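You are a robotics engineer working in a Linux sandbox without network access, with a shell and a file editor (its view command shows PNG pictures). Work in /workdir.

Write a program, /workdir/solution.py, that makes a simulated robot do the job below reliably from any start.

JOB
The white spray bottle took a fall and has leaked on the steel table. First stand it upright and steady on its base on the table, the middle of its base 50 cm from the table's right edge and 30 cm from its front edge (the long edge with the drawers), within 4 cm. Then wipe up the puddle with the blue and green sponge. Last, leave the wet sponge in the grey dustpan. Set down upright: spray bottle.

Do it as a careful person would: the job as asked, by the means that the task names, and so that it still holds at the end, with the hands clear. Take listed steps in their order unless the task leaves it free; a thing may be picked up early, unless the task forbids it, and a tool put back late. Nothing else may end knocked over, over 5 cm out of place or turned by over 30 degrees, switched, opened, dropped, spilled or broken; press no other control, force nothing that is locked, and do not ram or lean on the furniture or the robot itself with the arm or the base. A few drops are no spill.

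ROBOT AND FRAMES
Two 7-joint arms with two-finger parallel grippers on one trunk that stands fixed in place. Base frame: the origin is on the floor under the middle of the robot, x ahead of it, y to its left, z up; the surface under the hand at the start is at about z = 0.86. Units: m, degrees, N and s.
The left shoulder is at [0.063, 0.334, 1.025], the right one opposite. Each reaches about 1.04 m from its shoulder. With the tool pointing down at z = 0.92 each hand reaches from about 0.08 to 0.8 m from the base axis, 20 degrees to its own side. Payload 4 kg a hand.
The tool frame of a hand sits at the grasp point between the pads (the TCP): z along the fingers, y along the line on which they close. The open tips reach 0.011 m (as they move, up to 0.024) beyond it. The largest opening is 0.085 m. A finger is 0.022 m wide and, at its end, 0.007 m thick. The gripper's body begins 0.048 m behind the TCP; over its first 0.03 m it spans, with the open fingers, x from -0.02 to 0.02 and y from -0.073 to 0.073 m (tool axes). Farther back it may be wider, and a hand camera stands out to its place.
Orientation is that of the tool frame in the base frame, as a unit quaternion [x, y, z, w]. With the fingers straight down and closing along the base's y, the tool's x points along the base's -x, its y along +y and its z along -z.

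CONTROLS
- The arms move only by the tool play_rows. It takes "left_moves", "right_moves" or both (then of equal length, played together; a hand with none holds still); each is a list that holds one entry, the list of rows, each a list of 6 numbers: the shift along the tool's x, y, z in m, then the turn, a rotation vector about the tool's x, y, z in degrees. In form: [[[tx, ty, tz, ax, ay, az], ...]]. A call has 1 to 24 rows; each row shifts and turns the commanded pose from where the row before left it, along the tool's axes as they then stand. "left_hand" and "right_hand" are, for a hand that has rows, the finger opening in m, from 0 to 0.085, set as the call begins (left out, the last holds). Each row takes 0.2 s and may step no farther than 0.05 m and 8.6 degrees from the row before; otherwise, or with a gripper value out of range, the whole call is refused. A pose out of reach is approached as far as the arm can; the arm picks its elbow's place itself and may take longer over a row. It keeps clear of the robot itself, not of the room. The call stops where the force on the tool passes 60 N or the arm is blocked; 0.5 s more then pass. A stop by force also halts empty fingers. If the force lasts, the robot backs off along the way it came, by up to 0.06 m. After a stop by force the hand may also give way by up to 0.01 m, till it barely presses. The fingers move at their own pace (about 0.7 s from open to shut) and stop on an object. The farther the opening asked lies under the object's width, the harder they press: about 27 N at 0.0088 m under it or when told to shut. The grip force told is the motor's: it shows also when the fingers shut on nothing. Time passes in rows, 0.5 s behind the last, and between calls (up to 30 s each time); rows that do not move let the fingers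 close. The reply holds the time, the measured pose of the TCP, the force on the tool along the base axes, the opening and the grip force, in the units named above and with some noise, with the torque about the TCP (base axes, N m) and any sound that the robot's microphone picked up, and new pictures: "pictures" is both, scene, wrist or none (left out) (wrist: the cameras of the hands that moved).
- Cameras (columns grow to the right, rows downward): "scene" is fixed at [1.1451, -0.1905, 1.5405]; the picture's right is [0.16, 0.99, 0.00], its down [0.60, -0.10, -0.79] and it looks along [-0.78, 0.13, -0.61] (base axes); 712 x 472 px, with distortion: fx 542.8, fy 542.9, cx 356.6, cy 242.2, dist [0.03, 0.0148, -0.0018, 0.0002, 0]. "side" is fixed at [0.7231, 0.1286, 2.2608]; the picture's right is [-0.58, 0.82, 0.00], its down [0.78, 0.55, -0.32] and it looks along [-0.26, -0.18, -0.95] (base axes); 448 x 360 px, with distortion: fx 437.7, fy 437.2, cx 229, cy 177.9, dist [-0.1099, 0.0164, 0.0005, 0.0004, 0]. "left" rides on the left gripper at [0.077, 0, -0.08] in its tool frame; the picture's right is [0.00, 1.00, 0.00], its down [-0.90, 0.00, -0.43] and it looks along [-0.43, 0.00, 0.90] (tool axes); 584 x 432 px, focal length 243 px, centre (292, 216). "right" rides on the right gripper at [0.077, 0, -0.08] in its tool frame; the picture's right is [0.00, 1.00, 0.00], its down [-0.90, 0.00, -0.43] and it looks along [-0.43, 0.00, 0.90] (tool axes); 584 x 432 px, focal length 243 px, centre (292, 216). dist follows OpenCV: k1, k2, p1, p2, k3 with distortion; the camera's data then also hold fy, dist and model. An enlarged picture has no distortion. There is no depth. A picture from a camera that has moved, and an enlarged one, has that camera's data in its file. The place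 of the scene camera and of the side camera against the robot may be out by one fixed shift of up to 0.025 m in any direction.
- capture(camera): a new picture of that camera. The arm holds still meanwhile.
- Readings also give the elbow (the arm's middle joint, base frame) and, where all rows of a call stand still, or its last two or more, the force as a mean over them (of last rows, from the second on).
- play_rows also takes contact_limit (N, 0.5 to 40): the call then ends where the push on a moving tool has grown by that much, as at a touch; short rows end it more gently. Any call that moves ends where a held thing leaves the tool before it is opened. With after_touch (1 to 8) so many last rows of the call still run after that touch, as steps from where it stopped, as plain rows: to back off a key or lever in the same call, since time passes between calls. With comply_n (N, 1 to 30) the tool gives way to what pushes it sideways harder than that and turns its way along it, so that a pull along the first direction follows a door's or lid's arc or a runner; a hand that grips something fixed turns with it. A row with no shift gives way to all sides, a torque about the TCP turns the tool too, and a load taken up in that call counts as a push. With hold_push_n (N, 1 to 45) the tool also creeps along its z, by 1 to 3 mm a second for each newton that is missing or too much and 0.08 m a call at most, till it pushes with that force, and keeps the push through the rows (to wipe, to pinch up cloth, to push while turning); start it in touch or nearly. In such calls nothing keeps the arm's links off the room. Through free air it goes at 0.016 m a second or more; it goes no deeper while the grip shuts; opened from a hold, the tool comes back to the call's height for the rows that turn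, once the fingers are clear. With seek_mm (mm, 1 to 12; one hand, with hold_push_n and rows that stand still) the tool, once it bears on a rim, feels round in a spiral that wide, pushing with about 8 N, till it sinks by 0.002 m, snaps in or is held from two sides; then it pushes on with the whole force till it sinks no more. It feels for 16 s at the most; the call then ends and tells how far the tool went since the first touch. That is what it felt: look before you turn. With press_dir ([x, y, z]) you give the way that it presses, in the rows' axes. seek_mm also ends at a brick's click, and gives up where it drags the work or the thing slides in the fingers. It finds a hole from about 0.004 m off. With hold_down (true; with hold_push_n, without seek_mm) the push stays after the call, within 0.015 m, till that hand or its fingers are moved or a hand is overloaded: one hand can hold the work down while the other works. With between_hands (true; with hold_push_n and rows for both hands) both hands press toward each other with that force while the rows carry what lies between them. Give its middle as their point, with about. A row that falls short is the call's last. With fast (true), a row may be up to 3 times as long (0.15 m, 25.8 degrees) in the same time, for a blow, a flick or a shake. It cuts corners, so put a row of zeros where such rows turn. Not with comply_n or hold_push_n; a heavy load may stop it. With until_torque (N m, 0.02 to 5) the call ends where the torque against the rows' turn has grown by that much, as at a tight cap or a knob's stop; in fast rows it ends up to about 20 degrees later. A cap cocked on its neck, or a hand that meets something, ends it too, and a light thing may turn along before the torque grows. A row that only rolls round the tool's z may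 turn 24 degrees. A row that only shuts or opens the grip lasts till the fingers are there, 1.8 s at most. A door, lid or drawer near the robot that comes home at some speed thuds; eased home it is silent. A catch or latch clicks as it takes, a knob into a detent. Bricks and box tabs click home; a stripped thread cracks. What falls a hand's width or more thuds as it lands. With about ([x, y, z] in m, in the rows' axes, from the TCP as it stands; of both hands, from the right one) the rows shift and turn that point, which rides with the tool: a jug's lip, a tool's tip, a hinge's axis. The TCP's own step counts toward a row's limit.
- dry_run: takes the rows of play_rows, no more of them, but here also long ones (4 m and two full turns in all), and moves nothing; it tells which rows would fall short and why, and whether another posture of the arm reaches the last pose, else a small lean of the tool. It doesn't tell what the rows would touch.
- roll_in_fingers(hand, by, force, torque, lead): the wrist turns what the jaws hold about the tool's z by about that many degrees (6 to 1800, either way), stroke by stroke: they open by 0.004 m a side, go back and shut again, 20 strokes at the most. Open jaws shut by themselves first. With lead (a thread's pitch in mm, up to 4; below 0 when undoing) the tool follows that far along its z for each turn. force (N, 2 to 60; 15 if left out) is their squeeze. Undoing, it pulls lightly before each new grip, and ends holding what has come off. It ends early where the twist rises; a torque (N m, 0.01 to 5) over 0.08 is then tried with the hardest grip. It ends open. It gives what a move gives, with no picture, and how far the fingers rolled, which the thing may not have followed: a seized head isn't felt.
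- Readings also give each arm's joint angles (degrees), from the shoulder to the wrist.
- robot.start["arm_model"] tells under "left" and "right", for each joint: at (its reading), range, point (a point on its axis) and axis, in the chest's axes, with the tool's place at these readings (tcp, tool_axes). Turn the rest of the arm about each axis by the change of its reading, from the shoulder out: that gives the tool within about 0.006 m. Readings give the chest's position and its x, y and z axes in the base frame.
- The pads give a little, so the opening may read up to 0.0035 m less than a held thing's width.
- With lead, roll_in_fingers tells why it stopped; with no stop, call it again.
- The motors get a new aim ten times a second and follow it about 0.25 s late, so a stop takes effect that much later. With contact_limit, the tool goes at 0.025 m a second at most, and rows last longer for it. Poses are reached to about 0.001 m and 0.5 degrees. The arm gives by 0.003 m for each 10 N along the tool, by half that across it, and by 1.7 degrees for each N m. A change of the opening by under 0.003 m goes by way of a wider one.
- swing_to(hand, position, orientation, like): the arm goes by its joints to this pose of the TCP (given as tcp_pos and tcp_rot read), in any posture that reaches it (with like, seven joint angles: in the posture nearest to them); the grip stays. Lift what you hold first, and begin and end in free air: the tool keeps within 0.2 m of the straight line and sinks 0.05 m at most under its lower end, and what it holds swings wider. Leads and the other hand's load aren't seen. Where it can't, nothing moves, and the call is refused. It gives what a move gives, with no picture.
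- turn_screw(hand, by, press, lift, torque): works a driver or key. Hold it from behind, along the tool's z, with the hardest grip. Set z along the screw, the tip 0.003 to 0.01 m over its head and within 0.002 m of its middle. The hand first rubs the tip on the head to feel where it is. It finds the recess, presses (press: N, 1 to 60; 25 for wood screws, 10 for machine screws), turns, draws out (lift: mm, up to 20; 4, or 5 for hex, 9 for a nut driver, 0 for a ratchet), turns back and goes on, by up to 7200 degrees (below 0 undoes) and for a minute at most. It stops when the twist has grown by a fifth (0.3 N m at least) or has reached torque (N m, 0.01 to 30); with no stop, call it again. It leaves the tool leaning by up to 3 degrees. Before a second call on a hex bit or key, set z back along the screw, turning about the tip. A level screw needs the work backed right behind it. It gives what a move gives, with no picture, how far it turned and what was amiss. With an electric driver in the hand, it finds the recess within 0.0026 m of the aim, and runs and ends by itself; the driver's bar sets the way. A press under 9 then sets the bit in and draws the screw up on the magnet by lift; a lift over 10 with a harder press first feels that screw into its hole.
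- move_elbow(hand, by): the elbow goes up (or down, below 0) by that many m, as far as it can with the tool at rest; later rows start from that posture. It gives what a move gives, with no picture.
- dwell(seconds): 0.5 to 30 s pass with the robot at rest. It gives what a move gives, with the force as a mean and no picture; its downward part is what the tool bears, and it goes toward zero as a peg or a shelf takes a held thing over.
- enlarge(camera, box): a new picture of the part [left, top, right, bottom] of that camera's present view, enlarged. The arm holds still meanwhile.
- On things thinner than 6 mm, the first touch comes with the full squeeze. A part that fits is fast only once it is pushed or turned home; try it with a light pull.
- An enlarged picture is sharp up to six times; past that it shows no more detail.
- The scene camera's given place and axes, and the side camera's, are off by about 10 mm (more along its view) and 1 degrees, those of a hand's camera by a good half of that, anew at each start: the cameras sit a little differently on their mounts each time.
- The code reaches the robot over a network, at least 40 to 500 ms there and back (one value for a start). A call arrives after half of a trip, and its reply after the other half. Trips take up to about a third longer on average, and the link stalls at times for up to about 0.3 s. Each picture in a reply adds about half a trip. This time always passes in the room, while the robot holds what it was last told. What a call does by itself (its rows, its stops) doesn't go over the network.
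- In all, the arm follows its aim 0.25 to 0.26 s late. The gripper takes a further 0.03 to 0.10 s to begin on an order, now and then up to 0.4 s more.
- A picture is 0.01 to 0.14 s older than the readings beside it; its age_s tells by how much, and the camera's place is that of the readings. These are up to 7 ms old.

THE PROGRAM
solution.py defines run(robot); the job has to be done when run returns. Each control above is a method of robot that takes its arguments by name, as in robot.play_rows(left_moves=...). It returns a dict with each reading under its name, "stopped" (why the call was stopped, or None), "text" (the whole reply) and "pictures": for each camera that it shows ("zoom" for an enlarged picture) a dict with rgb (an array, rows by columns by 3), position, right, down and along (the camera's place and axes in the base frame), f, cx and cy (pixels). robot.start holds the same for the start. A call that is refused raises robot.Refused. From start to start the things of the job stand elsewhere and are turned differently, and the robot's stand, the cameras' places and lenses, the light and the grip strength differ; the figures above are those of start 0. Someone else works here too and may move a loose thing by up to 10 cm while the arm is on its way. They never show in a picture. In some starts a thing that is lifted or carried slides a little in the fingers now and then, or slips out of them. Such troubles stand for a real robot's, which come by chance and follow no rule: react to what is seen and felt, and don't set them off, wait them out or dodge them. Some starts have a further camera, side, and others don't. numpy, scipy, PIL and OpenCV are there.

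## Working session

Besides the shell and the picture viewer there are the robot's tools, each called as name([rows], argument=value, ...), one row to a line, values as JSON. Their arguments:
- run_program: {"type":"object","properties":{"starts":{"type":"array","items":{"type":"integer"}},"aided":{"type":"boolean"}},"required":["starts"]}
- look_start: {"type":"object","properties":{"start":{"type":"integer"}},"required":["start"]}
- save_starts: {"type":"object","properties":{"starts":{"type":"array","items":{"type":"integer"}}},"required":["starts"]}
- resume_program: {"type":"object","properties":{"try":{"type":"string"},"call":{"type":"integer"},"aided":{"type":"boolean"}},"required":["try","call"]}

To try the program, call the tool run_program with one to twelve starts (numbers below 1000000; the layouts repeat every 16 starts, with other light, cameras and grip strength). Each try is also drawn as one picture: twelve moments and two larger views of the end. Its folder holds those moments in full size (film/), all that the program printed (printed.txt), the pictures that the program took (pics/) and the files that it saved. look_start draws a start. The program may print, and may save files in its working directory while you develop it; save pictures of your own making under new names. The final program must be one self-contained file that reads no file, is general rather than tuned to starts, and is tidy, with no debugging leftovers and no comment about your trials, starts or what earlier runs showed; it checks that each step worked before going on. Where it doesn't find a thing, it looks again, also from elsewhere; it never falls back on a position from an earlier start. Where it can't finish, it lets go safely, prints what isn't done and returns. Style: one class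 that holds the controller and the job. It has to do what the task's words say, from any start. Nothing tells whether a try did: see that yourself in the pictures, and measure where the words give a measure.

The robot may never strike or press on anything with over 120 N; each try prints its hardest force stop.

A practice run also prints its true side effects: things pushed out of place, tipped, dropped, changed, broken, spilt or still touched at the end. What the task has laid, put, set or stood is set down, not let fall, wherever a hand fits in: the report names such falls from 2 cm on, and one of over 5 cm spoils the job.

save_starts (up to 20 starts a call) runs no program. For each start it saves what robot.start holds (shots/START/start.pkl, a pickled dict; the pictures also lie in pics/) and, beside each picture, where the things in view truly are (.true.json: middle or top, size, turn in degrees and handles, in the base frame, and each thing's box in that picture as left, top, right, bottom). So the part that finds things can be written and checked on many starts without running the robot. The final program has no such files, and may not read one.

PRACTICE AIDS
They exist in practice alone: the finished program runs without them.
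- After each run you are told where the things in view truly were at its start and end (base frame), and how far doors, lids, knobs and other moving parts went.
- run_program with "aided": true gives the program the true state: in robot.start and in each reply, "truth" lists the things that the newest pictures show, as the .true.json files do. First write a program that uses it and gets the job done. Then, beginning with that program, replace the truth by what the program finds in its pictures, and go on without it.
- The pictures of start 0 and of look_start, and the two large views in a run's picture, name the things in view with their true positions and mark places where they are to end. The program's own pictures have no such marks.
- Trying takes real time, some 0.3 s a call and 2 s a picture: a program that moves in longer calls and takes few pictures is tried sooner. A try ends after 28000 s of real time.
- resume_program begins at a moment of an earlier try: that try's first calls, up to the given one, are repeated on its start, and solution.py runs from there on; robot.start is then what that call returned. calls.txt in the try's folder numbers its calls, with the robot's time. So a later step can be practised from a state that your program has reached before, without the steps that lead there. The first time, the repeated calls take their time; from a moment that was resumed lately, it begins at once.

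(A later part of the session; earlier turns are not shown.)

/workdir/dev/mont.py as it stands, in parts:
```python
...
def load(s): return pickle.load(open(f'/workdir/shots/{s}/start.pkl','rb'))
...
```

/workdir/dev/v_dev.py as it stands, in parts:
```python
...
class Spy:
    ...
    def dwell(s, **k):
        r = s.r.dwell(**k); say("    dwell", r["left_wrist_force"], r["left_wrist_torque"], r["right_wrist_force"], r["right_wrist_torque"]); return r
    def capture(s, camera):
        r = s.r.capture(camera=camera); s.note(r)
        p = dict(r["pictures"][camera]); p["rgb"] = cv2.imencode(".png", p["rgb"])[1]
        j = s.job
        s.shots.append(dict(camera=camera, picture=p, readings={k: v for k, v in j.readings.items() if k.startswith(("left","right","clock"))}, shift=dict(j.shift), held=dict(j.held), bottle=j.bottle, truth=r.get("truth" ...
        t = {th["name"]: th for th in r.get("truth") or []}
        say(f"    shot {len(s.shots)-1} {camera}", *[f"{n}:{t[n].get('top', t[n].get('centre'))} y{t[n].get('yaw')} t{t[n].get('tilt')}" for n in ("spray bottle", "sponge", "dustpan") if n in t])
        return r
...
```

View /workdir/viz/chk2000.png

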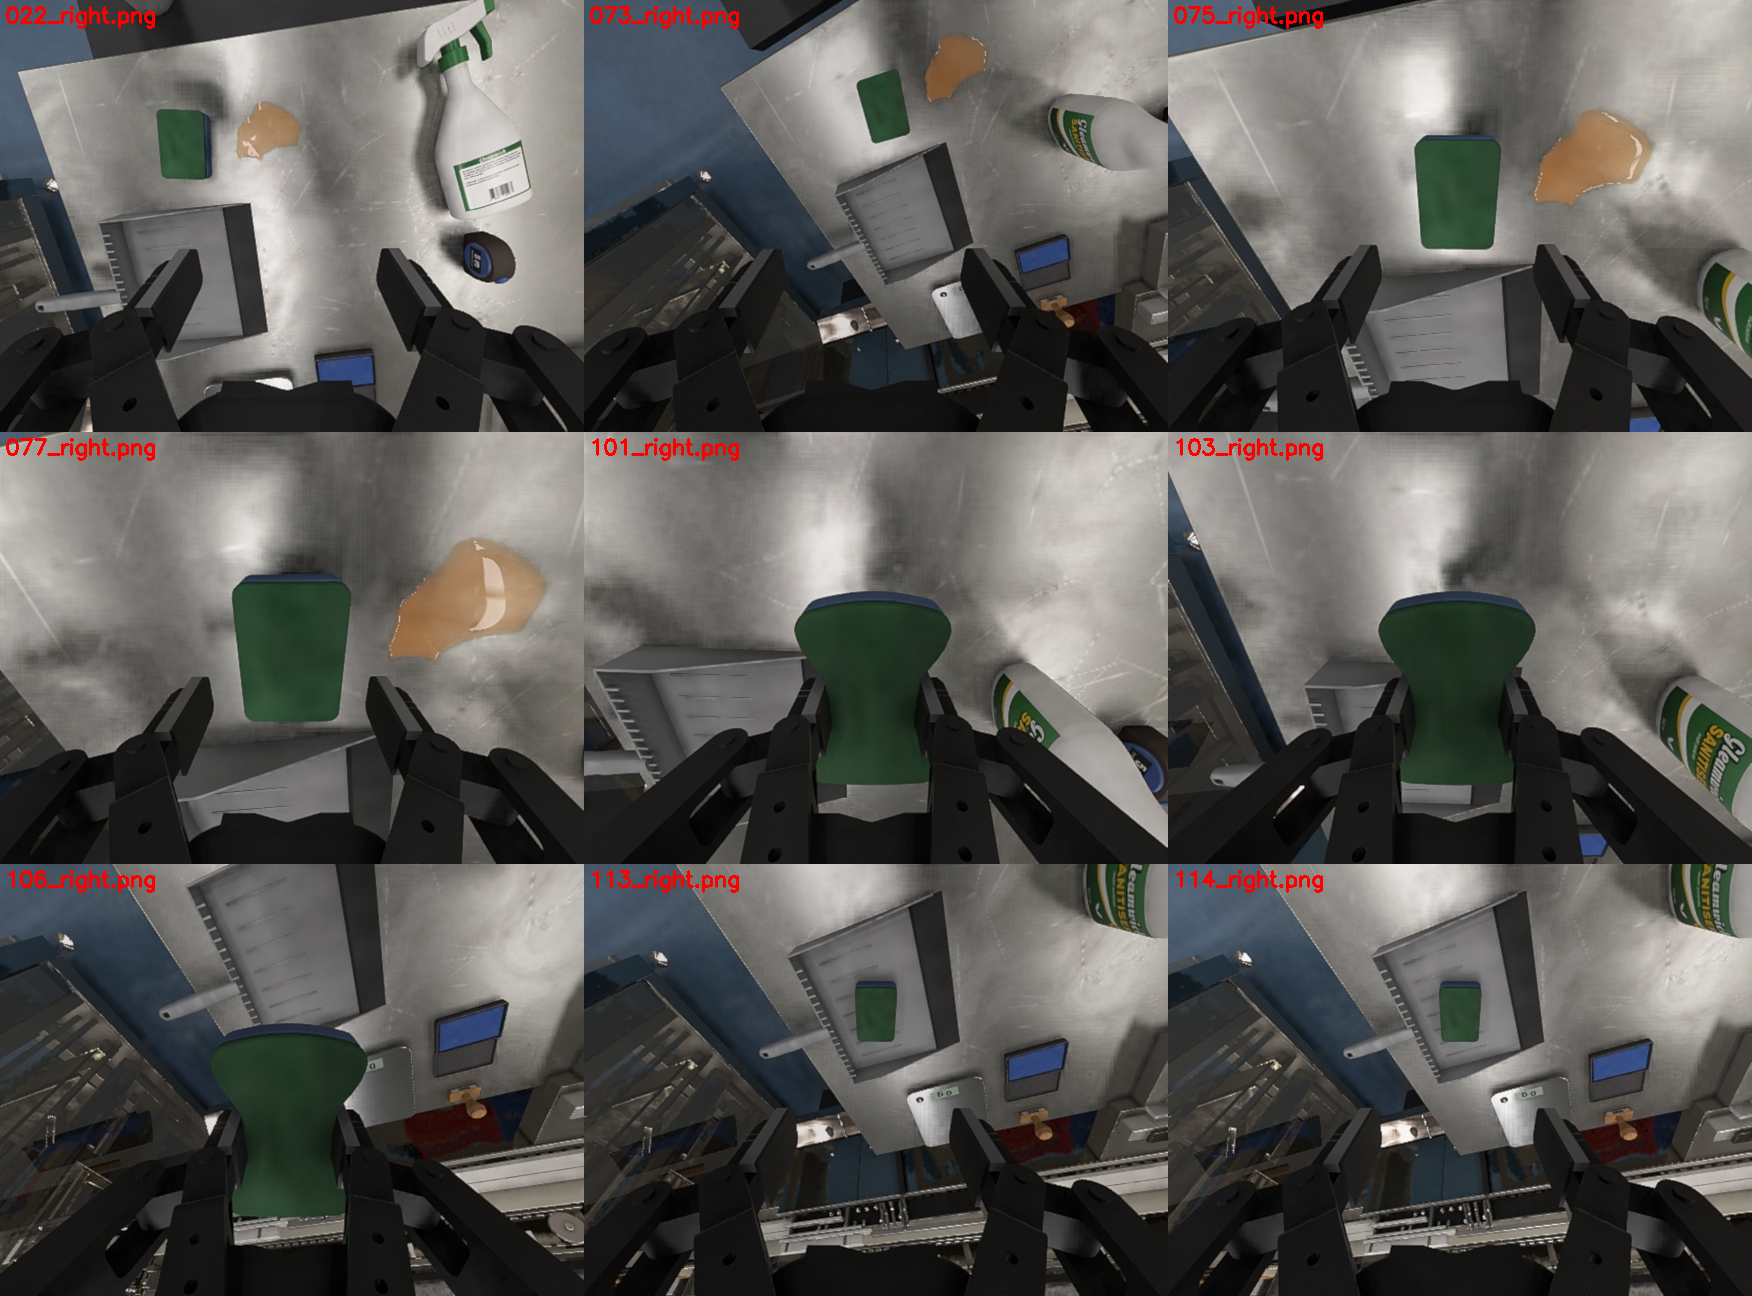

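View /workdir/viz/chk2008.png

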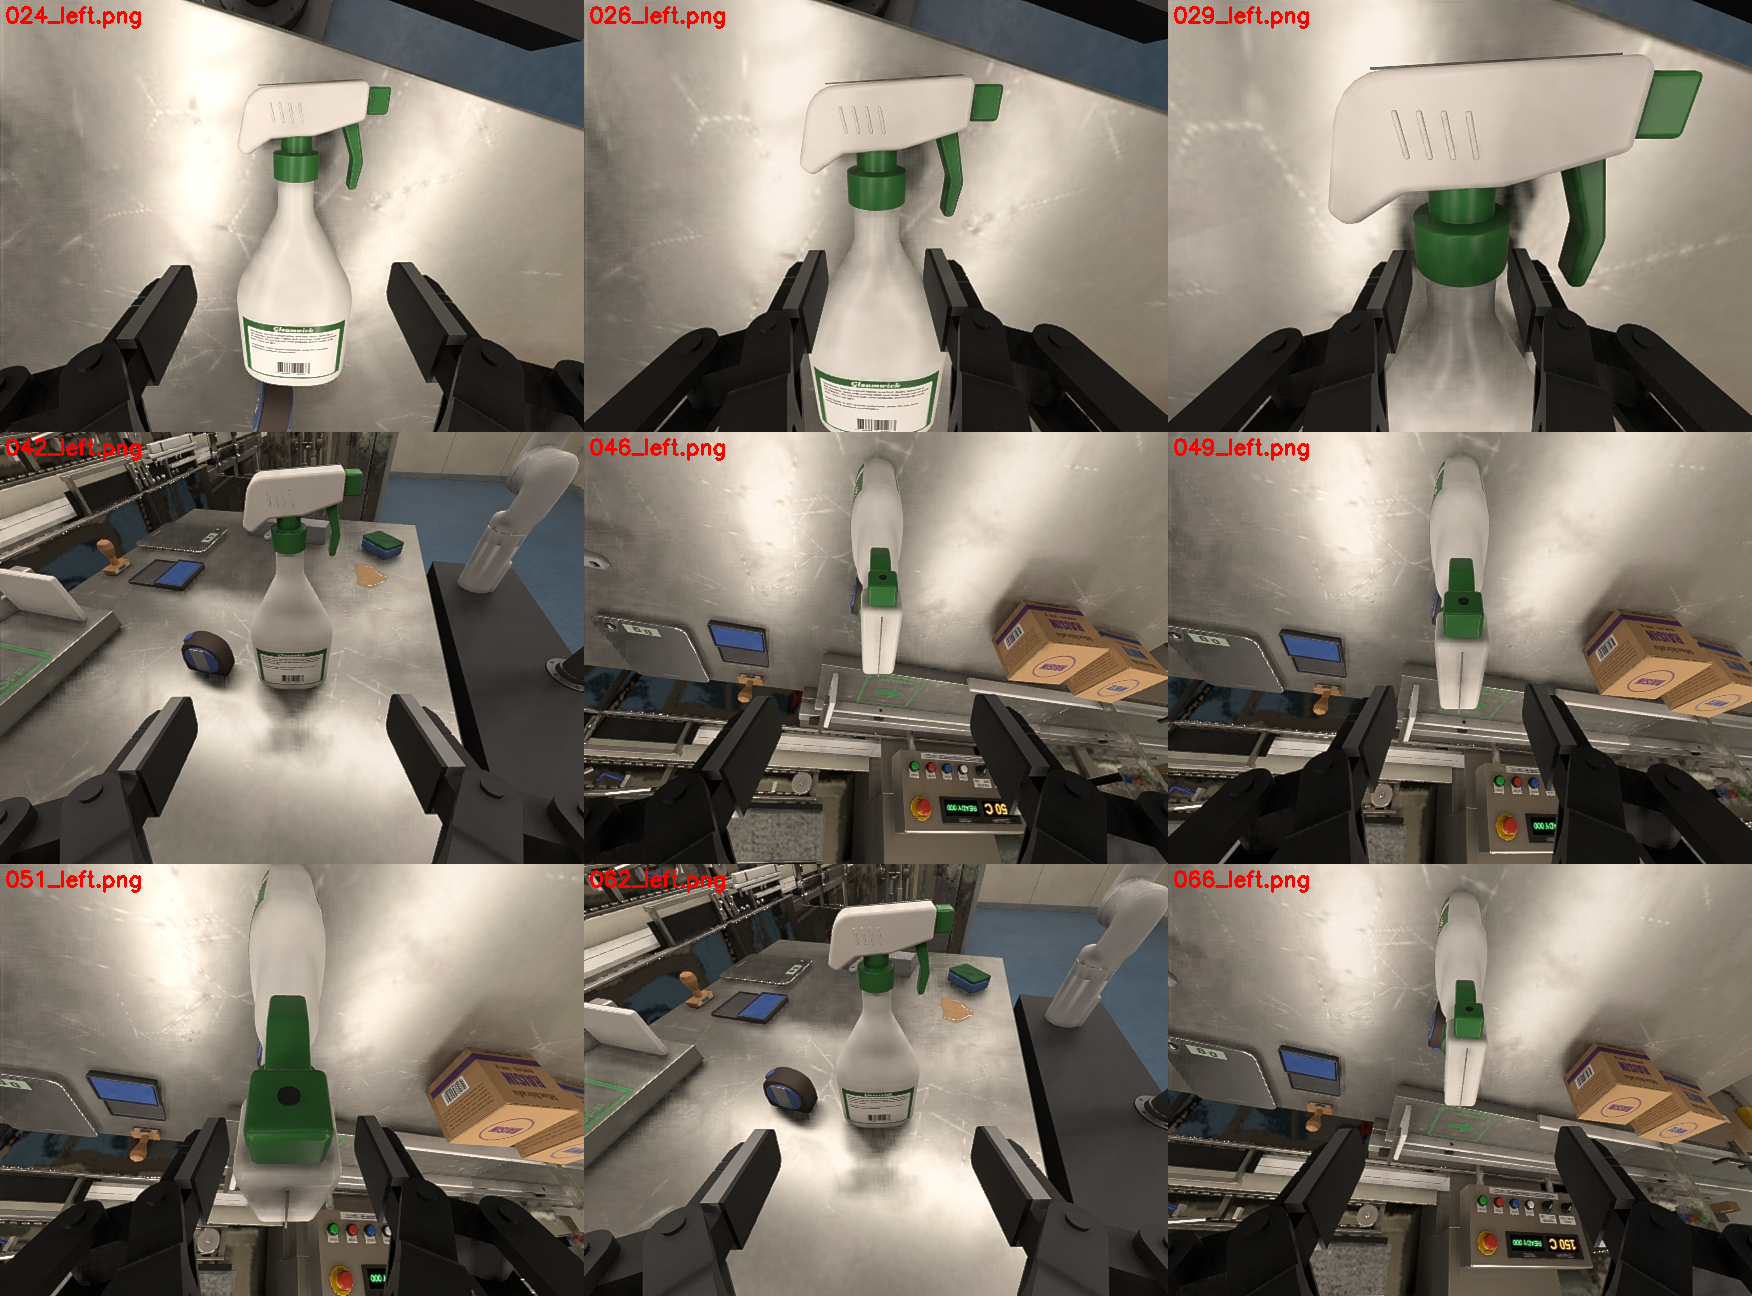

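View /workdir/runs/019_start2008/film.png

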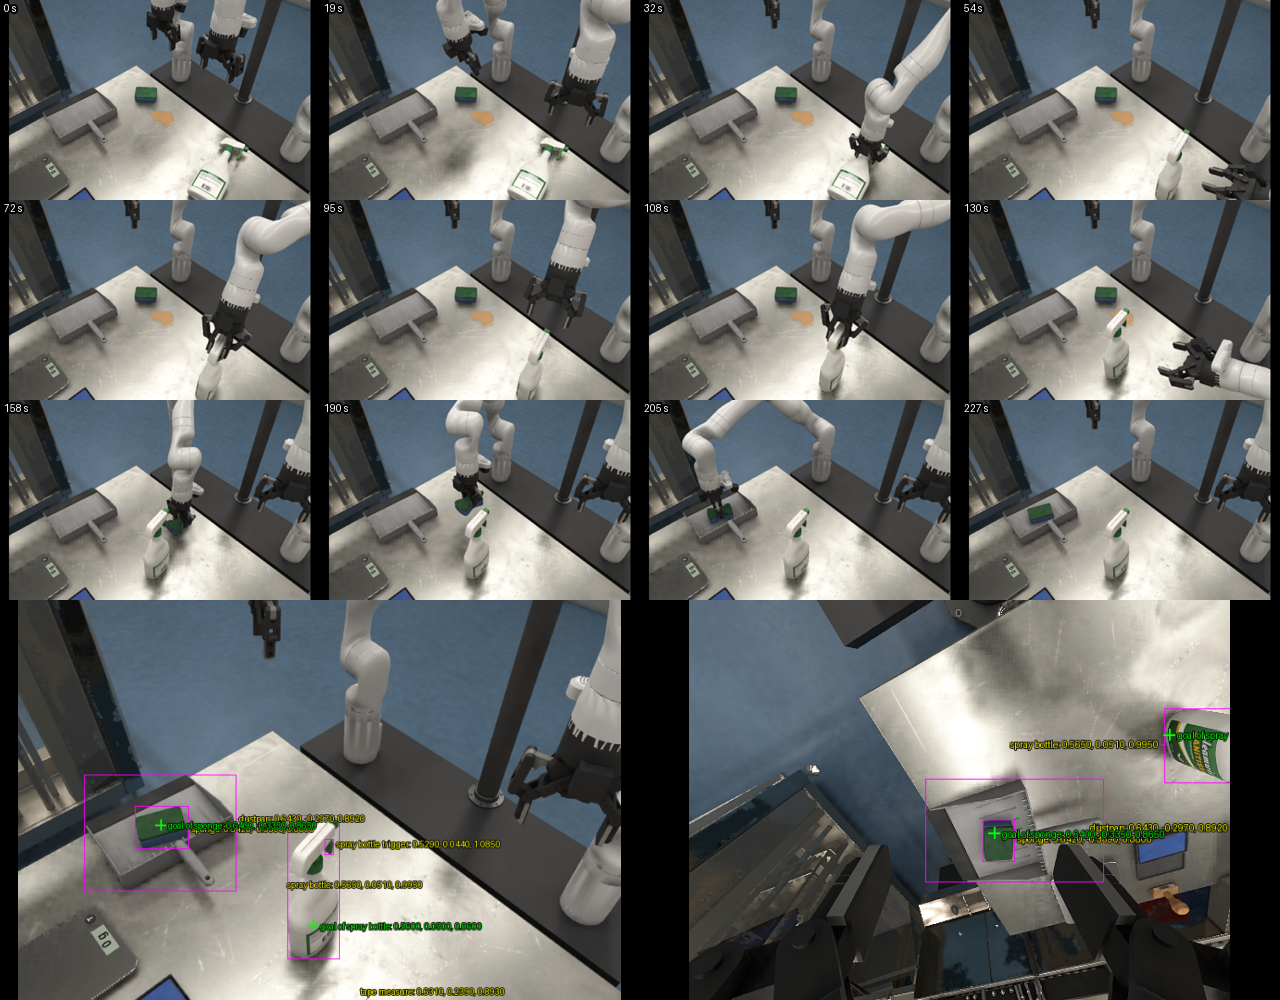

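```bash
cd /workdir && grep -n "    def \|^def \|^class " solution.py && cat runs/019_start2008/printed.txt
```

```text
22:def heading(yaw):
27:def turn_z(yaw):
32:def tool_axes(yaw, pitch):
37:def wrap(angle, low, period=360.0):
41:def block(xs, ys, zs):
45:def project(view, points):
59:def on_plane(view, pixel, z):
69:def sample(image, pixels):
75:def level_grid(middle, half, step, z, yaw=0.0):
82:def ramp(values, low, high):
86:def climb(score, start, steps, halvings):
107:def make_view(picture, shift=0.0):
131:def hide(view, points):
138:def gripper_blocks(gap):
150:def pad_edges():
165:def camera_shift(shots):
172:    def contrast(shifts):
198:def oval(half_x, half_y, heights, power=2.0, angles=np.arange(0, 360, 30)):
205:def slab(outline, half_thick):
209:def make_model(parts, rests):
224:def bottle_model():
256:def sponge_model():
260:    def layer(low, high):
273:def place_model(model, rest, pose):
280:def paint(model, axes, origin, view):
302:def colour_evidence(view):
311:def fit_model(model, views, seeds, turn=True, keep=2):
317:    def score(rest, pose):
324:    def describe(rest, pose, total):
351:def blob_middles(view, mask, z, least, most):
362:def looks_like_bottle(fit):
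370:def find_bottle(views, allowed, last=None):
387:def find_sponge(views, allowed, last=None):
409:def line_pairs(start, end, across, count):
414:def pair_steps(views, name, pairs, pose):
426:def find_corner(views):
475:def pan_cues(e):
482:    def crosswise(x, height, across, margin=0.012):
485:    def mirrored(pairs):
488:    def lengthwise(start, end, count, across=e):
510:def pan_seeds(view):
530:def pan_marks(views, cues, pose):
547:def find_pan(views, allowed, last=None):
549:    def best_first(cues, poses, step):
550:        def score(pose):
573:def stain_map(view, grid):
581:def find_puddle(views, middle, half, allowed):
617:def pose_at(point, z, yaw, pitch=0.0):
621:def backed_off(pose, by):
625:def level_distance(a, b):
629:def seen_from(thing, point):
634:def standing_at(point, yaw):
638:class Job:
641:    def __init__(self, robot):
654:    def frame(self, hand):
658:    def pose(self, hand):
664:    def gap(self, hand):
667:    def play(self, hand, rows, gap=None, **options):
676:    def rows_through(self, hand, poses):
689:    def move(self, hand, *poses, speed=0.2, spin=36.0, **options):
714:    def set_gap(self, hand, gap):
717:    def rise(self, hand, by):
720:    def feel_toward(self, hand, pose, force):
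724:    def set_down(self, hand, force):
729:    def let_go(self, hand):
737:    def bearing(self, hand, point):
741:    def wrist_yaw(self, hand, point, yaw):
746:    def within_reach(self, hand, pose):
765:    def fly(self, hand, pose, **options):
781:    def is_wound_up(self, hand):
785:    def park(self, hand):
799:    def travel(self, hand, pose, **options):
806:    def look(self, camera):
820:    def look_past_bottle(self, hand):
827:    def on_table(self, point):
833:    def go_to_see(self, hand, point, turn):
847:    def search(self, hand, finder, name, last=None):
851:        def places():
868:    def calibrate(self, hand):
883:    def survey(self):
912:    def stand_bottle(self):
936:    def holds_bottle(self, hand):
939:    def bears_bottle(self, hand):
943:    def bottle_has_stayed(self, hand, within):
952:    def close_on_bottle(self, hand, grip, gap):
961:    def grip_lying_bottle(self, hand):
975:    def raise_bottle(self, hand):
982:        def neck_from_edge(rise, yaw):
987:        def neck_pose(edge, rise, yaw):
1010:    def hang_bottle(self, hand):
1020:    def face_bottle(self, hand):
1032:    def grip_standing_bottle(self, hand):
1037:        def grip():
1043:    def carry_bottle(self, hand):
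1061:    def holds_sponge(self):
1064:    def sponge_section(self):
1068:    def take_sponge(self):
1081:    def grip_sponge(self):
1085:        def awkwardness(yaw):
1109:    def search_puddle(self):
1121:    def wipe_puddle(self):
1136:    def wipe(self, wet):
1149:        def draw_to(point):
1160:    def wet_points(self):
1178:    def stow_sponge(self):
1187:    def lay_sponge_in_pan(self):
1198:    def sponge_is_in_pan(self):
1208:    def withdraw(self, hand):
1219:    def run(self):
1237:def run(robot):
```

```bash
cd /workdir && sed -n 636,1238p solution.py
```

```text
class Job:
    """Drives the two arms through the job. A RuntimeError means that it can't go on."""

    def __init__(self, robot):
        self.robot = robot
        self.readings = dict(robot.start)
        chest = np.array(robot.start["chest position"])
        self.shoulder = {hand: chest + robot.start["arm_model"][hand]["point"][1] for hand in SIDE}
        self.yaw = dict.fromkeys(SIDE, 0.0)
        self.shift = {hand: np.zeros(3) for hand in SIDE}
        self.held = dict.fromkeys(SIDE)
        self.corner = self.goal = self.pivot = None
        self.bottle = self.sponge = self.puddle = self.pan = None

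    # ------------------------------------------------------------ moving

    def frame(self, hand):
        return (np.array(self.readings[hand + "_tcp_pos"]),
                Rotation.from_quat(self.readings[hand + "_tcp_rot"]).as_matrix())

    def pose(self, hand):
        """The measured pose, its yaw counted on from where the wrist was last."""
        position, axes = self.frame(hand)
        yaw = wrap(np.degrees(np.arctan2(-axes[0, 1], axes[1, 1])), self.yaw[hand] - 180)
        return pose_at(position, position[2], yaw, np.degrees(np.arctan2(axes[2, 0], -axes[2, 2])))

    def gap(self, hand):
        return self.readings[hand + "_finger_gap"]

    def play(self, hand, rows, gap=None, **options):
        """Plays rows; True if nothing stopped them."""
        if gap is not None:
            options[hand + "_hand"] = gap
        reply = self.robot.play_rows(**{hand + "_moves": [rows]}, **options)
        self.readings.update(reply)
        self.yaw[hand] = self.pose(hand)[3]
        return not reply["stopped"]

    def rows_through(self, hand, poses):
        position, axes = self.frame(hand)
        rows = []
        for pose in poses:
            shift = axes.T @ (pose[:3] - position)
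            shift *= min(1.0, 0.049 / max(np.linalg.norm(shift), 1e-9))
            turn = Rotation.from_matrix(axes.T @ tool_axes(*pose[3:])).as_rotvec(degrees=True)
            turn *= min(1.0, 8.5 / max(np.linalg.norm(turn), 1e-9))
            rows.append([*shift.tolist(), *turn.tolist()])
            position = position + axes @ shift
            axes = axes @ Rotation.from_rotvec(turn, degrees=True).as_matrix()
        return rows

    def move(self, hand, *poses, speed=0.2, spin=36.0, **options):
        """Moves through poses at up to speed (m/s) and spin (degrees/s); True if it got there.

        Moves in free air start and end softly; those that feel or press go at an even pace.
        """
        eased = not options.keys() & {"contact_limit", "hold_push_n"}
        path = np.array([self.pose(hand), *poses])
        legs = np.diff(path, axis=0)
        seconds = np.maximum(np.linalg.norm(legs[:, :3], axis=1) / speed,
                             np.linalg.norm(legs[:, 3:], axis=1) / spin) + 1e-6
        marks = np.concatenate([[0.0], np.cumsum(seconds)])
        count = marks[-1] / 0.2 * (1.5 if eased else 1.0) + 1
        calls = int(np.ceil(count / 24))
        share = np.linspace(0, 1, int(np.ceil(count / calls)) + 1)[1:]
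        if eased:
            share = share * share * (3 - 2 * share)
        for call in range(calls):
            times = (call + share) * marks[-1] / calls
            aims = np.column_stack([np.interp(times, marks, column) for column in path.T])
            played = self.play(hand, self.rows_through(hand, aims), **options)
            error = self.pose(hand) - aims[-1]
            if not played or np.linalg.norm(error[:3]) > 0.015 or np.linalg.norm(error[3:]) > 5:
                return False
        return True

    def set_gap(self, hand, gap):
        return self.play(hand, [[0.0] * 6] * 3, gap=gap)

    def rise(self, hand, by):
        return self.move(hand, self.pose(hand) + (0, 0, by, 0, 0), speed=0.08)

    def feel_toward(self, hand, pose, force):
        """Moves gently to a pose; False if the hand meets something on the way."""
        return self.move(hand, pose, speed=0.025, contact_limit=force)

    def set_down(self, hand, force):
        """Lowers the hand till what it holds bears on something; True if it does."""
        pose = self.pose(hand)
        return not self.feel_toward(hand, pose_at(pose, TABLE_Z + 0.022, *pose[3:]), force)

    def let_go(self, hand):
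        """Opens the fingers and draws them back, level if they point sideways."""
        pose = self.pose(hand)
        self.set_gap(hand, SPONGE_GAP if self.held[hand] == "sponge" or pose[4] < -15 else NECK_GAP)
        self.held[hand] = None
        away = pose + (*0.1 * heading(pose[3]), 0, 0) if pose[4] > 45 else backed_off(pose, 0.1)
        self.move(hand, away, speed=0.08)

    def bearing(self, hand, point):
        ahead, aside = point[:2] - self.shoulder[hand][:2]
        return np.degrees(np.arctan2(aside, ahead))

    def wrist_yaw(self, hand, point, yaw):
        """The same direction as yaw, counted so that the last joint can turn to it there."""
        side = SIDE[hand]
        return side * wrap(side * yaw, side * self.bearing(hand, point) - 22)

    def within_reach(self, hand, pose):
        """The pose, changed as far as the elbow and the wrist need, at the same height.

        Fingers that lean toward the shoulder are straightened; then the hand is drawn in.
        """
        for _ in range(120):
            fingers = tool_axes(*pose[3:])[:, 2]
            wrist = pose[:3] - HAND_LENGTH * fingers - self.shoulder[hand]
            span, outward = np.linalg.norm(wrist), heading(self.bearing(hand, pose))
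            cosine = (span ** 2 + FOREARM ** 2 - UPPER_ARM ** 2) / (2 * span * FOREARM)
            bend = np.degrees(np.arccos(wrist @ fingers / span) - np.arccos(min(cosine, 1.0)))
            if span < 0.72 and bend < 109:
                break
            if fingers @ outward < 0 and abs(pose[4]) > 1:
                pose = pose - (0, 0, 0, 0, np.sign(pose[4]))
            elif wrist @ outward > 0.3:
                pose = pose - (*0.005 * outward, 0, 0)
        return pose

    def fly(self, hand, pose, **options):
        """Goes to a pose above the clutter, and over the bottle where that may be in the way."""
        start = self.pose(hand)
        height = TRAVEL_Z
        if self.bottle is None:
            height = OVER_BOTTLE_Z
        elif self.bottle["rest"] == "standing":
            way = np.linspace(start, pose, 30)
            near = np.linalg.norm(way[:, :2] - self.bottle["place"][:2], axis=1) < 0.16
            if (near & (way[:, 2] < OVER_BOTTLE_Z - 0.02)).any():
                height = OVER_BOTTLE_Z
        ends = [end if end[2] > height - 0.02 else pose_at(end, height, end[3], min(end[4], 30.0))
                for end in (start, pose)]
        via = [self.within_reach(hand, step) for step in np.linspace(*ends, 12)]
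        return self.move(hand, *via, pose, **options)

    def is_wound_up(self, hand):
        """Whether the upper arm is twisted so far that the shoulder may meet its limit."""
        return abs(self.readings[hand + "_joint angles"][2]) > 55

    def park(self, hand):
        """Takes the hand up to its resting place, and there untwists the arm if need be."""
        rest = pose_at((0.37, 0.3 * SIDE[hand]), TABLE_Z + 0.36, 25 * SIDE[hand], -5)
        orientation = Rotation.from_matrix(tool_axes(*rest[3:])).as_quat().tolist()
        for _ in range(ATTEMPTS):
            if self.fly(hand, rest) and not self.is_wound_up(hand):
                return
            with contextlib.suppress(self.robot.Refused):
                self.readings.update(self.robot.swing_to(
                    hand=hand, position=rest[:3].tolist(), orientation=orientation,
                    like=EASY_POSTURE))
                self.yaw[hand] = rest[3]
        raise RuntimeError(f"the {hand} hand can't get to its resting place")

    def travel(self, hand, pose, **options):
        if self.is_wound_up(hand):
            self.park(hand)
        return self.fly(hand, pose, **options)

    # ------------------------------------------------------------ looking

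    def look(self, camera):
        """A new view, with what the camera's own gripper covers marked as hidden."""
        picture = self.robot.capture(camera=camera)["pictures"][camera]
        if camera not in SIDE:
            return make_view(picture)
        position, axes = self.frame(camera)
        view = make_view(picture, axes @ self.shift[camera])
        bodies = gripper_blocks(self.gap(camera))
        if self.held[camera] == "sponge":
            bodies.append(block((-0.052, 0.052), (-0.036, 0.036), (-0.005, 0.042)))
        for body in bodies:
            hide(view, body @ axes.T + position)
        return view

    def look_past_bottle(self, hand):
        view = self.look(hand)
        axes, origin = place_model(BOTTLE, self.bottle["rest"],
                                   (*self.bottle["place"][:2], self.bottle["yaw"]))
        hide(view, block((-0.06, 0.065), (-0.035, 0.035), (0, 0.275)) @ axes.T + origin)
        return view

    def on_table(self, point):
        """Whether a point lies over the part of the table that the arms work on."""
        deep, along = seen_from(self.corner, point)
        reach = min(level_distance(point, shoulder) for shoulder in self.shoulder.values())
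        return deep > -0.12 and along > -0.06 and reach < 0.8

    def go_to_see(self, hand, point, turn):
        """Brings the hand's camera high up, so that a point shows clear of fingers and load.

        A load stays over the table.
        """
        yaw = self.bearing(hand, point) + SIDE[hand] * turn
        pitch = np.interp(level_distance(point, self.shoulder[hand]), (0.25, 0.6), (5, -25))
        lead = 0.38 * np.tan(np.radians((0 if self.held[hand] else 10) - pitch))
        place = point - lead * heading(yaw) - tool_axes(yaw, pitch) @ CAMERA_PLACE
        if self.held[hand]:
            inward = np.maximum(0.08 - seen_from(self.corner, place), 0)
            place += turn_z(self.corner["yaw"])[:, :2] @ inward
        self.travel(hand, self.within_reach(hand, pose_at(place, OVER_BOTTLE_Z, yaw, pitch)))

    def search(self, hand, finder, name, last=None):
        """Looks for a thing where it was last, where the fixed camera shows it, then all over."""
        look = self.look if finder is find_bottle else self.look_past_bottle

        def places():
            if last is not None:
                yield last["place"]
            rough = finder([self.look("scene")], self.on_table)
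            if rough is not None:
                yield rough["place"]
            for y, x in itertools.product((0.3, 0.1, -0.1), (0.42, 0.6, 0.76)):
                yield np.array([x, SIDE[hand] * y, TABLE_Z])

        for point in places():
            for turn in (20, 70):
                self.go_to_see(hand, point, turn)
                fit = finder([look(hand)], self.on_table, last)
                if fit is not None:
                    return fit
        raise RuntimeError(f"the {name} is nowhere to be seen")

    def calibrate(self, hand):
        """Finds where the hand's camera really sits, from its open fingers over the steel."""
        side = SIDE[hand]
        for ahead in (0.0, 0.06, 0.12):
            shots = []
            for x, y, turn, pitch in ((0.38, 0.2, 5, 0), (0.4, 0.25, 10, 8), (0.4, 0.24, 25, -5)):
                pose = pose_at((x + ahead, side * y), TABLE_Z + 0.32, side * turn, pitch)
                self.travel(hand, self.within_reach(hand, pose), gap=OPEN)
                shots.append((self.look(hand), *self.frame(hand)))
            shift, contrast = camera_shift(shots)
            if contrast > 0.15:
                self.shift[hand] = shift
                return
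        raise RuntimeError(f"the {hand} camera doesn't show its fingers")

    def survey(self):
        """Finds the table's corner and with it the bottle's spot; notes where the rest lies.

        The edges count only as seen from above the table, where its sides don't show.
        """
        for hand in SIDE:
            self.calibrate(hand)
        views = []
        for x, y, yaw, pitch in ((0.44, -0.25, -8, 12), (0.44, -0.13, -8, 14),
                                 (0.36, -0.33, -18, 10), (0.55, -0.35, -18, 8)):
            pose = pose_at((x, y), TABLE_Z + 0.29, yaw, pitch)
            self.move("right", self.within_reach("right", pose))
            views.append(self.look("right"))
            corner = self.corner or find_corner(views[-1:])
            if corner and min(seen_from(corner, views[-1]["position"])) > 0.01:
                self.corner = corner
            if self.corner and len(views) > 1:
                break
        else:
            raise RuntimeError("the table's edges can't be made out")
        self.goal = self.corner["place"] + turn_z(self.corner["yaw"]) @ SPOT_FROM_CORNER
        self.puddle = find_puddle(views, (0.55, 0), 0.55, self.on_table)
        self.sponge = find_sponge(views, self.on_table)
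        self.pan = find_pan(views, self.on_table)
        self.bottle = find_bottle([self.look("left")], self.on_table)
        self.park("right")

    # ------------------------------------------------------------ the bottle

    def stand_bottle(self):
        """Rears the bottle up where it lies and carries it over, till it is seen on its spot."""
        hand, last = "left", None
        for _ in range(2 * ATTEMPTS):
            self.bottle = last = self.bottle or self.search(hand, find_bottle, "spray bottle", last)
            place = self.bottle["place"]
            suits_left = place[1] > 0 or level_distance(place, self.shoulder["left"]) < 0.66
            if suits_left != (hand == "left"):
                self.park(hand)
                hand = "left" if suits_left else "right"
            if self.bottle["rest"] != "standing":
                if self.grip_lying_bottle(hand):
                    self.raise_bottle(hand)
            elif self.face_bottle(hand):
                if level_distance(self.bottle["place"], self.goal) < 0.02:
                    self.park(hand)
                    return
                if self.grip_standing_bottle(hand):
                    self.carry_bottle(hand)
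            if self.held[hand]:
                self.let_go(hand)
                self.bottle = self.bottle or find_bottle([self.look(hand)], self.on_table)
        raise RuntimeError("the spray bottle won't stand on its spot")

    def holds_bottle(self, hand):
        return self.held[hand] == "bottle" and 0.018 < self.gap(hand) < 0.04

    def bears_bottle(self, hand):
        load = -self.readings[hand + "_wrist_force"][2]
        return self.holds_bottle(hand) and load > 0.7 * BOTTLE_WEIGHT

    def bottle_has_stayed(self, hand, within):
        """Whether a close look shows the bottle still in its place; notes that more exactly."""
        seed = (self.bottle["rest"], *self.bottle["place"][:2], self.bottle["yaw"])
        fit = fit_model(BOTTLE, [self.look(hand)], [seed], turn=False)[0]
        stayed = fit["match"][GREEN] > 0.2 and level_distance(fit["place"], seed[1:]) < within
        if stayed:
            self.bottle = fit
        return stayed

    def close_on_bottle(self, hand, grip, gap):
        """Feels its way in to a grip and shuts the fingers, unless the bottle has been moved."""
        if not (self.move(hand, backed_off(grip, 0.055), speed=0.1, gap=gap)
                and self.bottle_has_stayed(hand, 0.007)):
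            return False
        self.held[hand] = "bottle"
        return (self.feel_toward(hand, grip, 4) and self.bottle_has_stayed(hand, 0.007)
                and self.set_gap(hand, 0.0) and self.holds_bottle(hand))

    def grip_lying_bottle(self, hand):
        """Takes the bottle by its neck from above, the camera over its head."""
        neck = self.bottle["place"]
        yaw = self.wrist_yaw(hand, neck, self.bottle["yaw"])
        self.travel(hand, pose_at(neck, TRAVEL_Z, yaw), gap=OPEN)
        self.bottle = find_bottle([self.look(hand)], self.on_table, self.bottle)
        if self.bottle is None or self.bottle["rest"] == "standing":
            return False
        turned = wrap(self.bottle["yaw"] - yaw, -180)
        if level_distance(self.bottle["place"], neck) > 0.012 or abs(turned) > 6:
            return False
        grip = pose_at(self.bottle["place"], TABLE_Z + BOTTLE_HALF_THICK, yaw + turned)
        return self.close_on_bottle(hand, grip, NECK_GAP)

    def raise_bottle(self, hand):
        """Rears the bottle up on the edge of its base, which bears half of its weight.

        The neck swivels between the pads. The first half of the rise draws the base clear of what
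        lies behind it, though after a slip no nearer to the table's edge than the first time.
        The neck then circles the base till the hand comes from its own side.
        """
        def neck_from_edge(rise, yaw):
            c, s, _ = heading(rise)
            return ((BOTTLE_HALF_THICK * s - NECK_HEIGHT * c) * heading(yaw)
                    + (NECK_HEIGHT * s + BOTTLE_HALF_THICK * c) * UP)

        def neck_pose(edge, rise, yaw):
            neck = edge + neck_from_edge(rise, yaw)
            return pose_at(neck, neck[2], yaw, np.interp(rise, (15, 45, 90), (0, 18, SIDE_PITCH)))

        start = self.pose(hand)
        along = heading(start[3])
        edge = np.array([*start[:2], TABLE_Z]) + NECK_HEIGHT * along
        self.bottle = None
        if self.pivot is None:
            self.pivot = edge - BASE_DRAW * along
        draw = np.clip((edge - self.pivot) @ along, 0, BASE_DRAW) * along
        lift = [neck_pose(edge - share * draw, rise, start[3])
                for rise, share in ((15, 0.18), (30, 0.52), (45, 1.0))]
        middle, arc = edge - draw + 0.02 * along, []
        for share in np.linspace(0, 1, 13)[1:]:
            yaw = start[3] + (SIDE[hand] * SIDE_TURN - start[3]) * min(1.0, 1.3 * share)
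            edge = middle - 0.02 * heading(yaw) + 0.002 * share * UP
            arc.append(neck_pose(edge, 45 + 45 * share ** 1.5, yaw))
        if (self.move(hand, *lift, speed=0.06) and self.holds_bottle(hand)
                and self.move(hand, *arc, speed=0.07, spin=25) and self.hang_bottle(hand)
                and self.set_down(hand, 5) and self.holds_bottle(hand)):
            self.bottle = standing_at(arc[-1], arc[-1][3])

    def hang_bottle(self, hand):
        """Lifts the upright bottle just clear of the table, however far it has slid."""
        for _ in range(8):
            was_clear = self.bears_bottle(hand)
            if not (self.holds_bottle(hand) and self.rise(hand, 0.007)):
                return False
            if was_clear:
                break
        return self.bears_bottle(hand)

    def face_bottle(self, hand):
        """Measures the standing bottle from a flat side; True if it is about where it should be."""
        last = self.bottle
        usual = SIDE[hand] * (SIDE_TURN + 15)
        yaw = np.clip(wrap(last["yaw"], usual - 90, 180), usual - 45, usual + 45)
        pose = pose_at(last["place"] + 0.175 * heading(yaw), TABLE_Z + 0.22, yaw, SIDE_PITCH)
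        is_beside = self.pose(hand)[4] > 45 and level_distance(self.pose(hand), pose) < 0.1
        (self.move if is_beside else self.travel)(hand, pose, gap=OPEN)
        self.bottle = find_bottle([self.look(hand)], self.on_table, last)
        return (self.bottle is not None and self.bottle["rest"] == "standing"
                and level_distance(self.bottle["place"], last["place"]) < 0.03)

    def grip_standing_bottle(self, hand):
        """Takes the bottle by the flat sides of its head from above, clear of the trigger."""
        yaw = min((self.wrist_yaw(hand, self.bottle["place"], self.bottle["yaw"] + turn)
                   for turn in (-90, 90)), key=abs)

        def grip():
            return pose_at(self.bottle["place"], TABLE_Z + HEAD_HEIGHT, yaw, HEAD_PITCH)

        return (self.travel(hand, backed_off(grip(), 0.095)) and self.bottle_has_stayed(hand, 0.012)
                and self.close_on_bottle(hand, grip(), 0.06))

    def carry_bottle(self, hand):
        """Carries the bottle low over the table, leg by leg, to its spot and stands it there."""
        is_clear = False
        for _ in range(int(level_distance(self.pose(hand), self.goal) / 0.08) + 5):
            if not (is_clear or self.hang_bottle(hand)):
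                break
            pose = self.pose(hand)
            way = pose_at(self.goal, pose[2], 15 * SIDE[hand], HEAD_PITCH) - pose
            if np.hypot(*way[:2]) < 0.003:
                break
            leg = way / np.ceil(np.hypot(*way[:2]) / 0.08)
            is_clear = self.feel_toward(hand, pose + leg, 3) and self.bears_bottle(hand)
        if self.bears_bottle(hand):
            self.set_down(hand, 5)
        self.bottle = standing_at(self.pose(hand), self.pose(hand)[3] + 90)

    # ------------------------------------------------------------ the sponge

    def holds_sponge(self):
        return self.held["right"] == "sponge" and self.readings["right_gripper_force"] > 2.5

    def sponge_section(self):
        """The sponge's width and height as it lay when it was last seen."""
        return SPONGE_SIZE[[2, 1]] if self.sponge["rest"] == "on edge" else SPONGE_SIZE[1:]

    def take_sponge(self):
        """Ends with the sponge in the right hand, taking it up again if it has slipped out."""
        for _ in range(ATTEMPTS):
            if self.holds_sponge():
                return
            if self.held["right"]:
                self.let_go("right")
            self.sponge = (find_sponge([self.look_past_bottle("right")], self.on_table)
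                           or self.search("right", find_sponge, "sponge", self.sponge))
            self.grip_sponge()
        if not self.holds_sponge():
            raise RuntimeError("the sponge won't stay in the fingers")

    def grip_sponge(self):
        """Takes the sponge across its narrow side, the camera away from the bottle."""
        place = self.sponge["place"]

        def awkwardness(yaw):
            room = level_distance(place - 0.09 * heading(yaw), self.bottle["place"])
            return abs(yaw - self.bearing("right", place) + 100) + 1000 * (room < 0.12)

        yaw = min((self.wrist_yaw("right", place, self.sponge["yaw"] + flip) for flip in (0, 180)),
                  key=awkwardness)
        width, height = self.sponge_section()
        for go, z in ((self.travel, TRAVEL_Z), (self.move, TABLE_Z + height + 0.045)):
            if not go("right", pose_at(place, z, yaw), gap=SPONGE_GAP):
                return
            found = find_sponge([self.look_past_bottle("right")], self.on_table)
            if found is None:
                return
            self.sponge, turned = found, wrap(found["yaw"] - yaw, -90, 180)
            if level_distance(found["place"], place) > 0.012 or abs(turned) > 8:
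                return
            place, yaw = found["place"], yaw + turned
        if self.feel_toward("right", pose_at(place, TABLE_Z + height - 0.004, yaw), 4):
            self.set_gap("right", 0.6 * width)
            self.held["right"] = "sponge"
        self.rise("right", 0.03)

    # ------------------------------------------------------------ the puddle

    def search_puddle(self):
        for x, y in itertools.product((0.38, 0.58), (-0.15, 0.05, -0.33, 0.25)):
            hand, views = "right" if y < 0 else "left", []
            for turn in (20, 110):
                self.go_to_see(hand, np.array([x, y, TABLE_Z]), turn)
                views.append(self.look_past_bottle(hand))
            self.park(hand)
            puddle = find_puddle(views, (x, y), 0.3, self.on_table)
            if puddle is not None:
                return puddle
        raise RuntimeError("the puddle is nowhere to be seen")

    def wipe_puddle(self):
        """Wipes till the table is seen to be dry, with no fallen sponge hiding a part of it."""
        if self.puddle is None:
            self.puddle = self.search_puddle()
        wet = self.puddle
        for _ in range(ATTEMPTS):
            self.take_sponge()
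            if self.wipe(wet):
                remains = self.wet_points()
                if len(remains) >= 25:
                    wet = remains
                elif self.holds_sponge():
                    return
        raise RuntimeError("the table stays wet")

    def wipe(self, wet):
        """Draws the sponge to and fro over the wet points, twice; True if it got through."""
        yaw = self.corner["yaw"]
        local = wet @ turn_z(yaw)
        low, high = local.min(0), local.max(0)
        inset = min(0.02, (high[0] - low[0]) / 2)
        lanes = np.linspace(low[0] + inset, high[0] - inset,
                            int(np.ceil((high[0] - low[0] - 2 * inset) / 0.03)) + 1)
        ends, path = [low[1] - 0.025, high[1] + 0.025], []
        for lane in (*lanes, *lanes[::-1]):
            path += [turn_z(yaw) @ (lane, end, 0) for end in ends]
            ends.reverse()

        def draw_to(point):
            aim = pose_at(point, self.pose("right")[2], yaw)
            drawn = self.move("right", aim, speed=0.05, hold_push_n=WIPE_PUSH)
            return drawn and self.holds_sponge()

        over = pose_at(path[0], TABLE_Z + self.sponge_section()[1] + 0.035, yaw)
        done = (self.travel("right", over) and self.holds_sponge() and self.set_down("right", 3)
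                and self.holds_sponge() and all(map(draw_to, path[1:])))
        self.rise("right", 0.03)
        return done

    def wet_points(self):
        """The points of the table, where the puddle was, that still show its colour.

        Two views have to agree, since the steel mirrors other things.
        """
        middle = self.puddle.mean(0)
        grid = level_grid(middle, 0.13, 0.002, TABLE_Z)
        stains = []
        for ahead, aside in ((0.06, -0.01), (0.04, -0.11)):
            self.travel("right", pose_at(middle + (ahead, aside, 0), TABLE_Z + 0.15, 0))
            stain, seen = stain_map(self.look_past_bottle("right"), grid)
            stains.append(np.where(seen, ndimage.gaussian_filter(stain, 1.5), np.inf))
        stain = np.min(stains, 0)
        near = np.linalg.norm(grid - middle, axis=2) < np.ptp(self.puddle, axis=0).max() / 2 + 0.05
        return grid[near & np.isfinite(stain) & (stain > 0.05)]

    # ------------------------------------------------------------ the dustpan

    def stow_sponge(self):
        for _ in range(ATTEMPTS):
            self.take_sponge()
            self.pan = self.search("right", find_pan, "dustpan", self.pan)
            if self.lay_sponge_in_pan() and self.sponge_is_in_pan():
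                self.park("right")
                return
        raise RuntimeError("the sponge won't stay in the dustpan")

    def lay_sponge_in_pan(self):
        """Lays the sponge down in the pan; False if it is lost or meets the pan's wall."""
        place = self.pan["place"]
        over = pose_at(place, TABLE_Z + 0.115, self.bearing("right", place) - 20)
        if not (self.holds_sponge() and self.travel("right", self.within_reach("right", over))
                and self.holds_sponge() and self.set_down("right", 3) and self.holds_sponge()
                and self.pose("right")[2] < TABLE_Z + self.sponge_section()[1] + 0.02):
            return False
        self.let_go("right")
        return True

    def sponge_is_in_pan(self):
        self.pan = self.search("right", find_pan, "dustpan", self.pan)
        found = find_sponge([self.look_past_bottle("right")], self.on_table)
        if found is None:
            return False
        self.sponge, (deep, across) = found, seen_from(self.pan, found["place"])
        return PAN_BACK + 0.03 < deep < PAN_LIP - 0.035 and abs(across) < PAN_HALF_WIDTH - 0.035

    # ------------------------------------------------------------ the whole job

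    def withdraw(self, hand):
        """Puts down what the hand still holds, the sponge where it lay, and moves clear."""
        if self.held[hand] == "sponge" and self.holds_sponge():
            self.travel(hand, pose_at(self.sponge["place"], TRAVEL_Z, self.pose(hand)[3]))
            self.set_down(hand, 3)
        elif self.bears_bottle(hand):
            self.set_down(hand, 5)
        if self.held[hand]:
            self.let_go(hand)
        self.park(hand)

    def run(self):
        steps = [("find the table's edges", self.survey),
                 ("stand the spray bottle on its spot", self.stand_bottle),
                 ("wipe up the puddle", self.wipe_puddle),
                 ("leave the sponge in the dustpan", self.stow_sponge),
                 ("see that the bottle still stands on its spot", self.stand_bottle)]
        for index, (_, step) in enumerate(steps):
            try:
                step()
            except (RuntimeError, self.robot.Refused) as trouble:
                undone = "; ".join(name for name, _ in steps[index:])
                print(f"Stopped: {trouble}. Not done: {undone}.")
                for hand in SIDE:
                    with contextlib.suppress(RuntimeError, self.robot.Refused):
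                        self.withdraw(hand)
                return


def run(robot):
    Job(robot).run()
```

```bash
cd /workdir && for n in 046 049 051 062 066 068 071; do echo $n; python3 -c "
import json;d=json.load(open('runs/019_start2008/pics/${n}_left.json'));print({k:d[k] for k in d if k in('position','along','clock')})"; done; cat runs/019_start2001/calls.txt | sed -n 30,58p; cat build.sh; ls
```

```text
046
{'position': [0.3631, 0.1838, 1.2329], 'along': [0.744, 0.2131, -0.6333]}
049
{'position': [0.3755, 0.1902, 1.1986], 'along': [0.7389, 0.2103, -0.6402]}
051
{'position': [0.3993, 0.1987, 1.1486], 'along': [0.7421, 0.2151, -0.6348]}
062
{'position': [0.4387, 0.4383, 1.1824], 'along': [0.1802, -0.647, -0.7409]}
066
{'position': [0.3629, 0.1765, 1.234], 'along': [0.7243, 0.2603, -0.6385]}
068
{'position': [0.3744, 0.1863, 1.1973], 'along': [0.7308, 0.2536, -0.6338]}
071
{'position': [0.3974, 0.1929, 1.1475], 'along': [0.7248, 0.2554, -0.6399]}
30 58.0 s play_rows
31 59.7 s play_rows
32 62.9 s play_rows
33 64.7 s play_rows
34 65.1 s capture
35 69.6 s play_rows
36 73.7 s play_rows
37 74.1 s capture
38 76.3 s play_rows
39 76.7 s capture
40 80.3 s play_rows
41 80.7 s capture
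42 82.9 s play_rows
43 84.3 s play_rows
44 85.6 s play_rows
45 89.8 s play_rows
46 94.0 s play_rows
47 98.1 s play_rows
48 102.4 s play_rows
49 104.0 s play_rows
50 105.9 s play_rows
51 109.1 s play_rows
52 113.2 s play_rows
53 117.4 s play_rows
54 117.8 s capture
55 123.9 s play_rows
56 124.4 s capture
57 128.2 s play_rows
58 131.7 s play_rows
cd /workdir
if [ "$1" = final ]; then cat dev/v_core.py dev/v_find.py dev/v_job.py > solution.py; else cat dev/v_core.py dev/v_find.py dev/v_job.py dev/v_dev.py $2 > solution.py; fi
python3 -m py_compile solution.py && wc -l solution.py
__pycache__
build.sh
dev
pics
runs
shots
solution.py
start0
viz
```

```bash
cd /workdir && cp solution.py dev/final_960b.py && cat > solution.py <<'E'
def run(robot):
    s = robot.start
    def show(tag, s):
        print(tag, {k: s.get(k) for k in ("clock", "left_tcp_pos", "left_wrist_force", "left_finger_gap", "left_gripper_force", "stopped")})
        print(str(s.get("text"))[:1500])
    show("start", s)
    r = robot.capture(camera="left")
    print([t for t in r.get("truth", []) if "spray" in str(t)])
    r = robot.capture(camera="scene")
    show("dwell", robot.dwell(seconds=0.6))
E
grep -n "BOTTLE_WEIGHT" dev/final_960b.py | head -2
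```

```text
608:BOTTLE_WEIGHT = 7.8
941:        return self.holds_bottle(hand) and load > 0.7 * BOTTLE_WEIGHT
```

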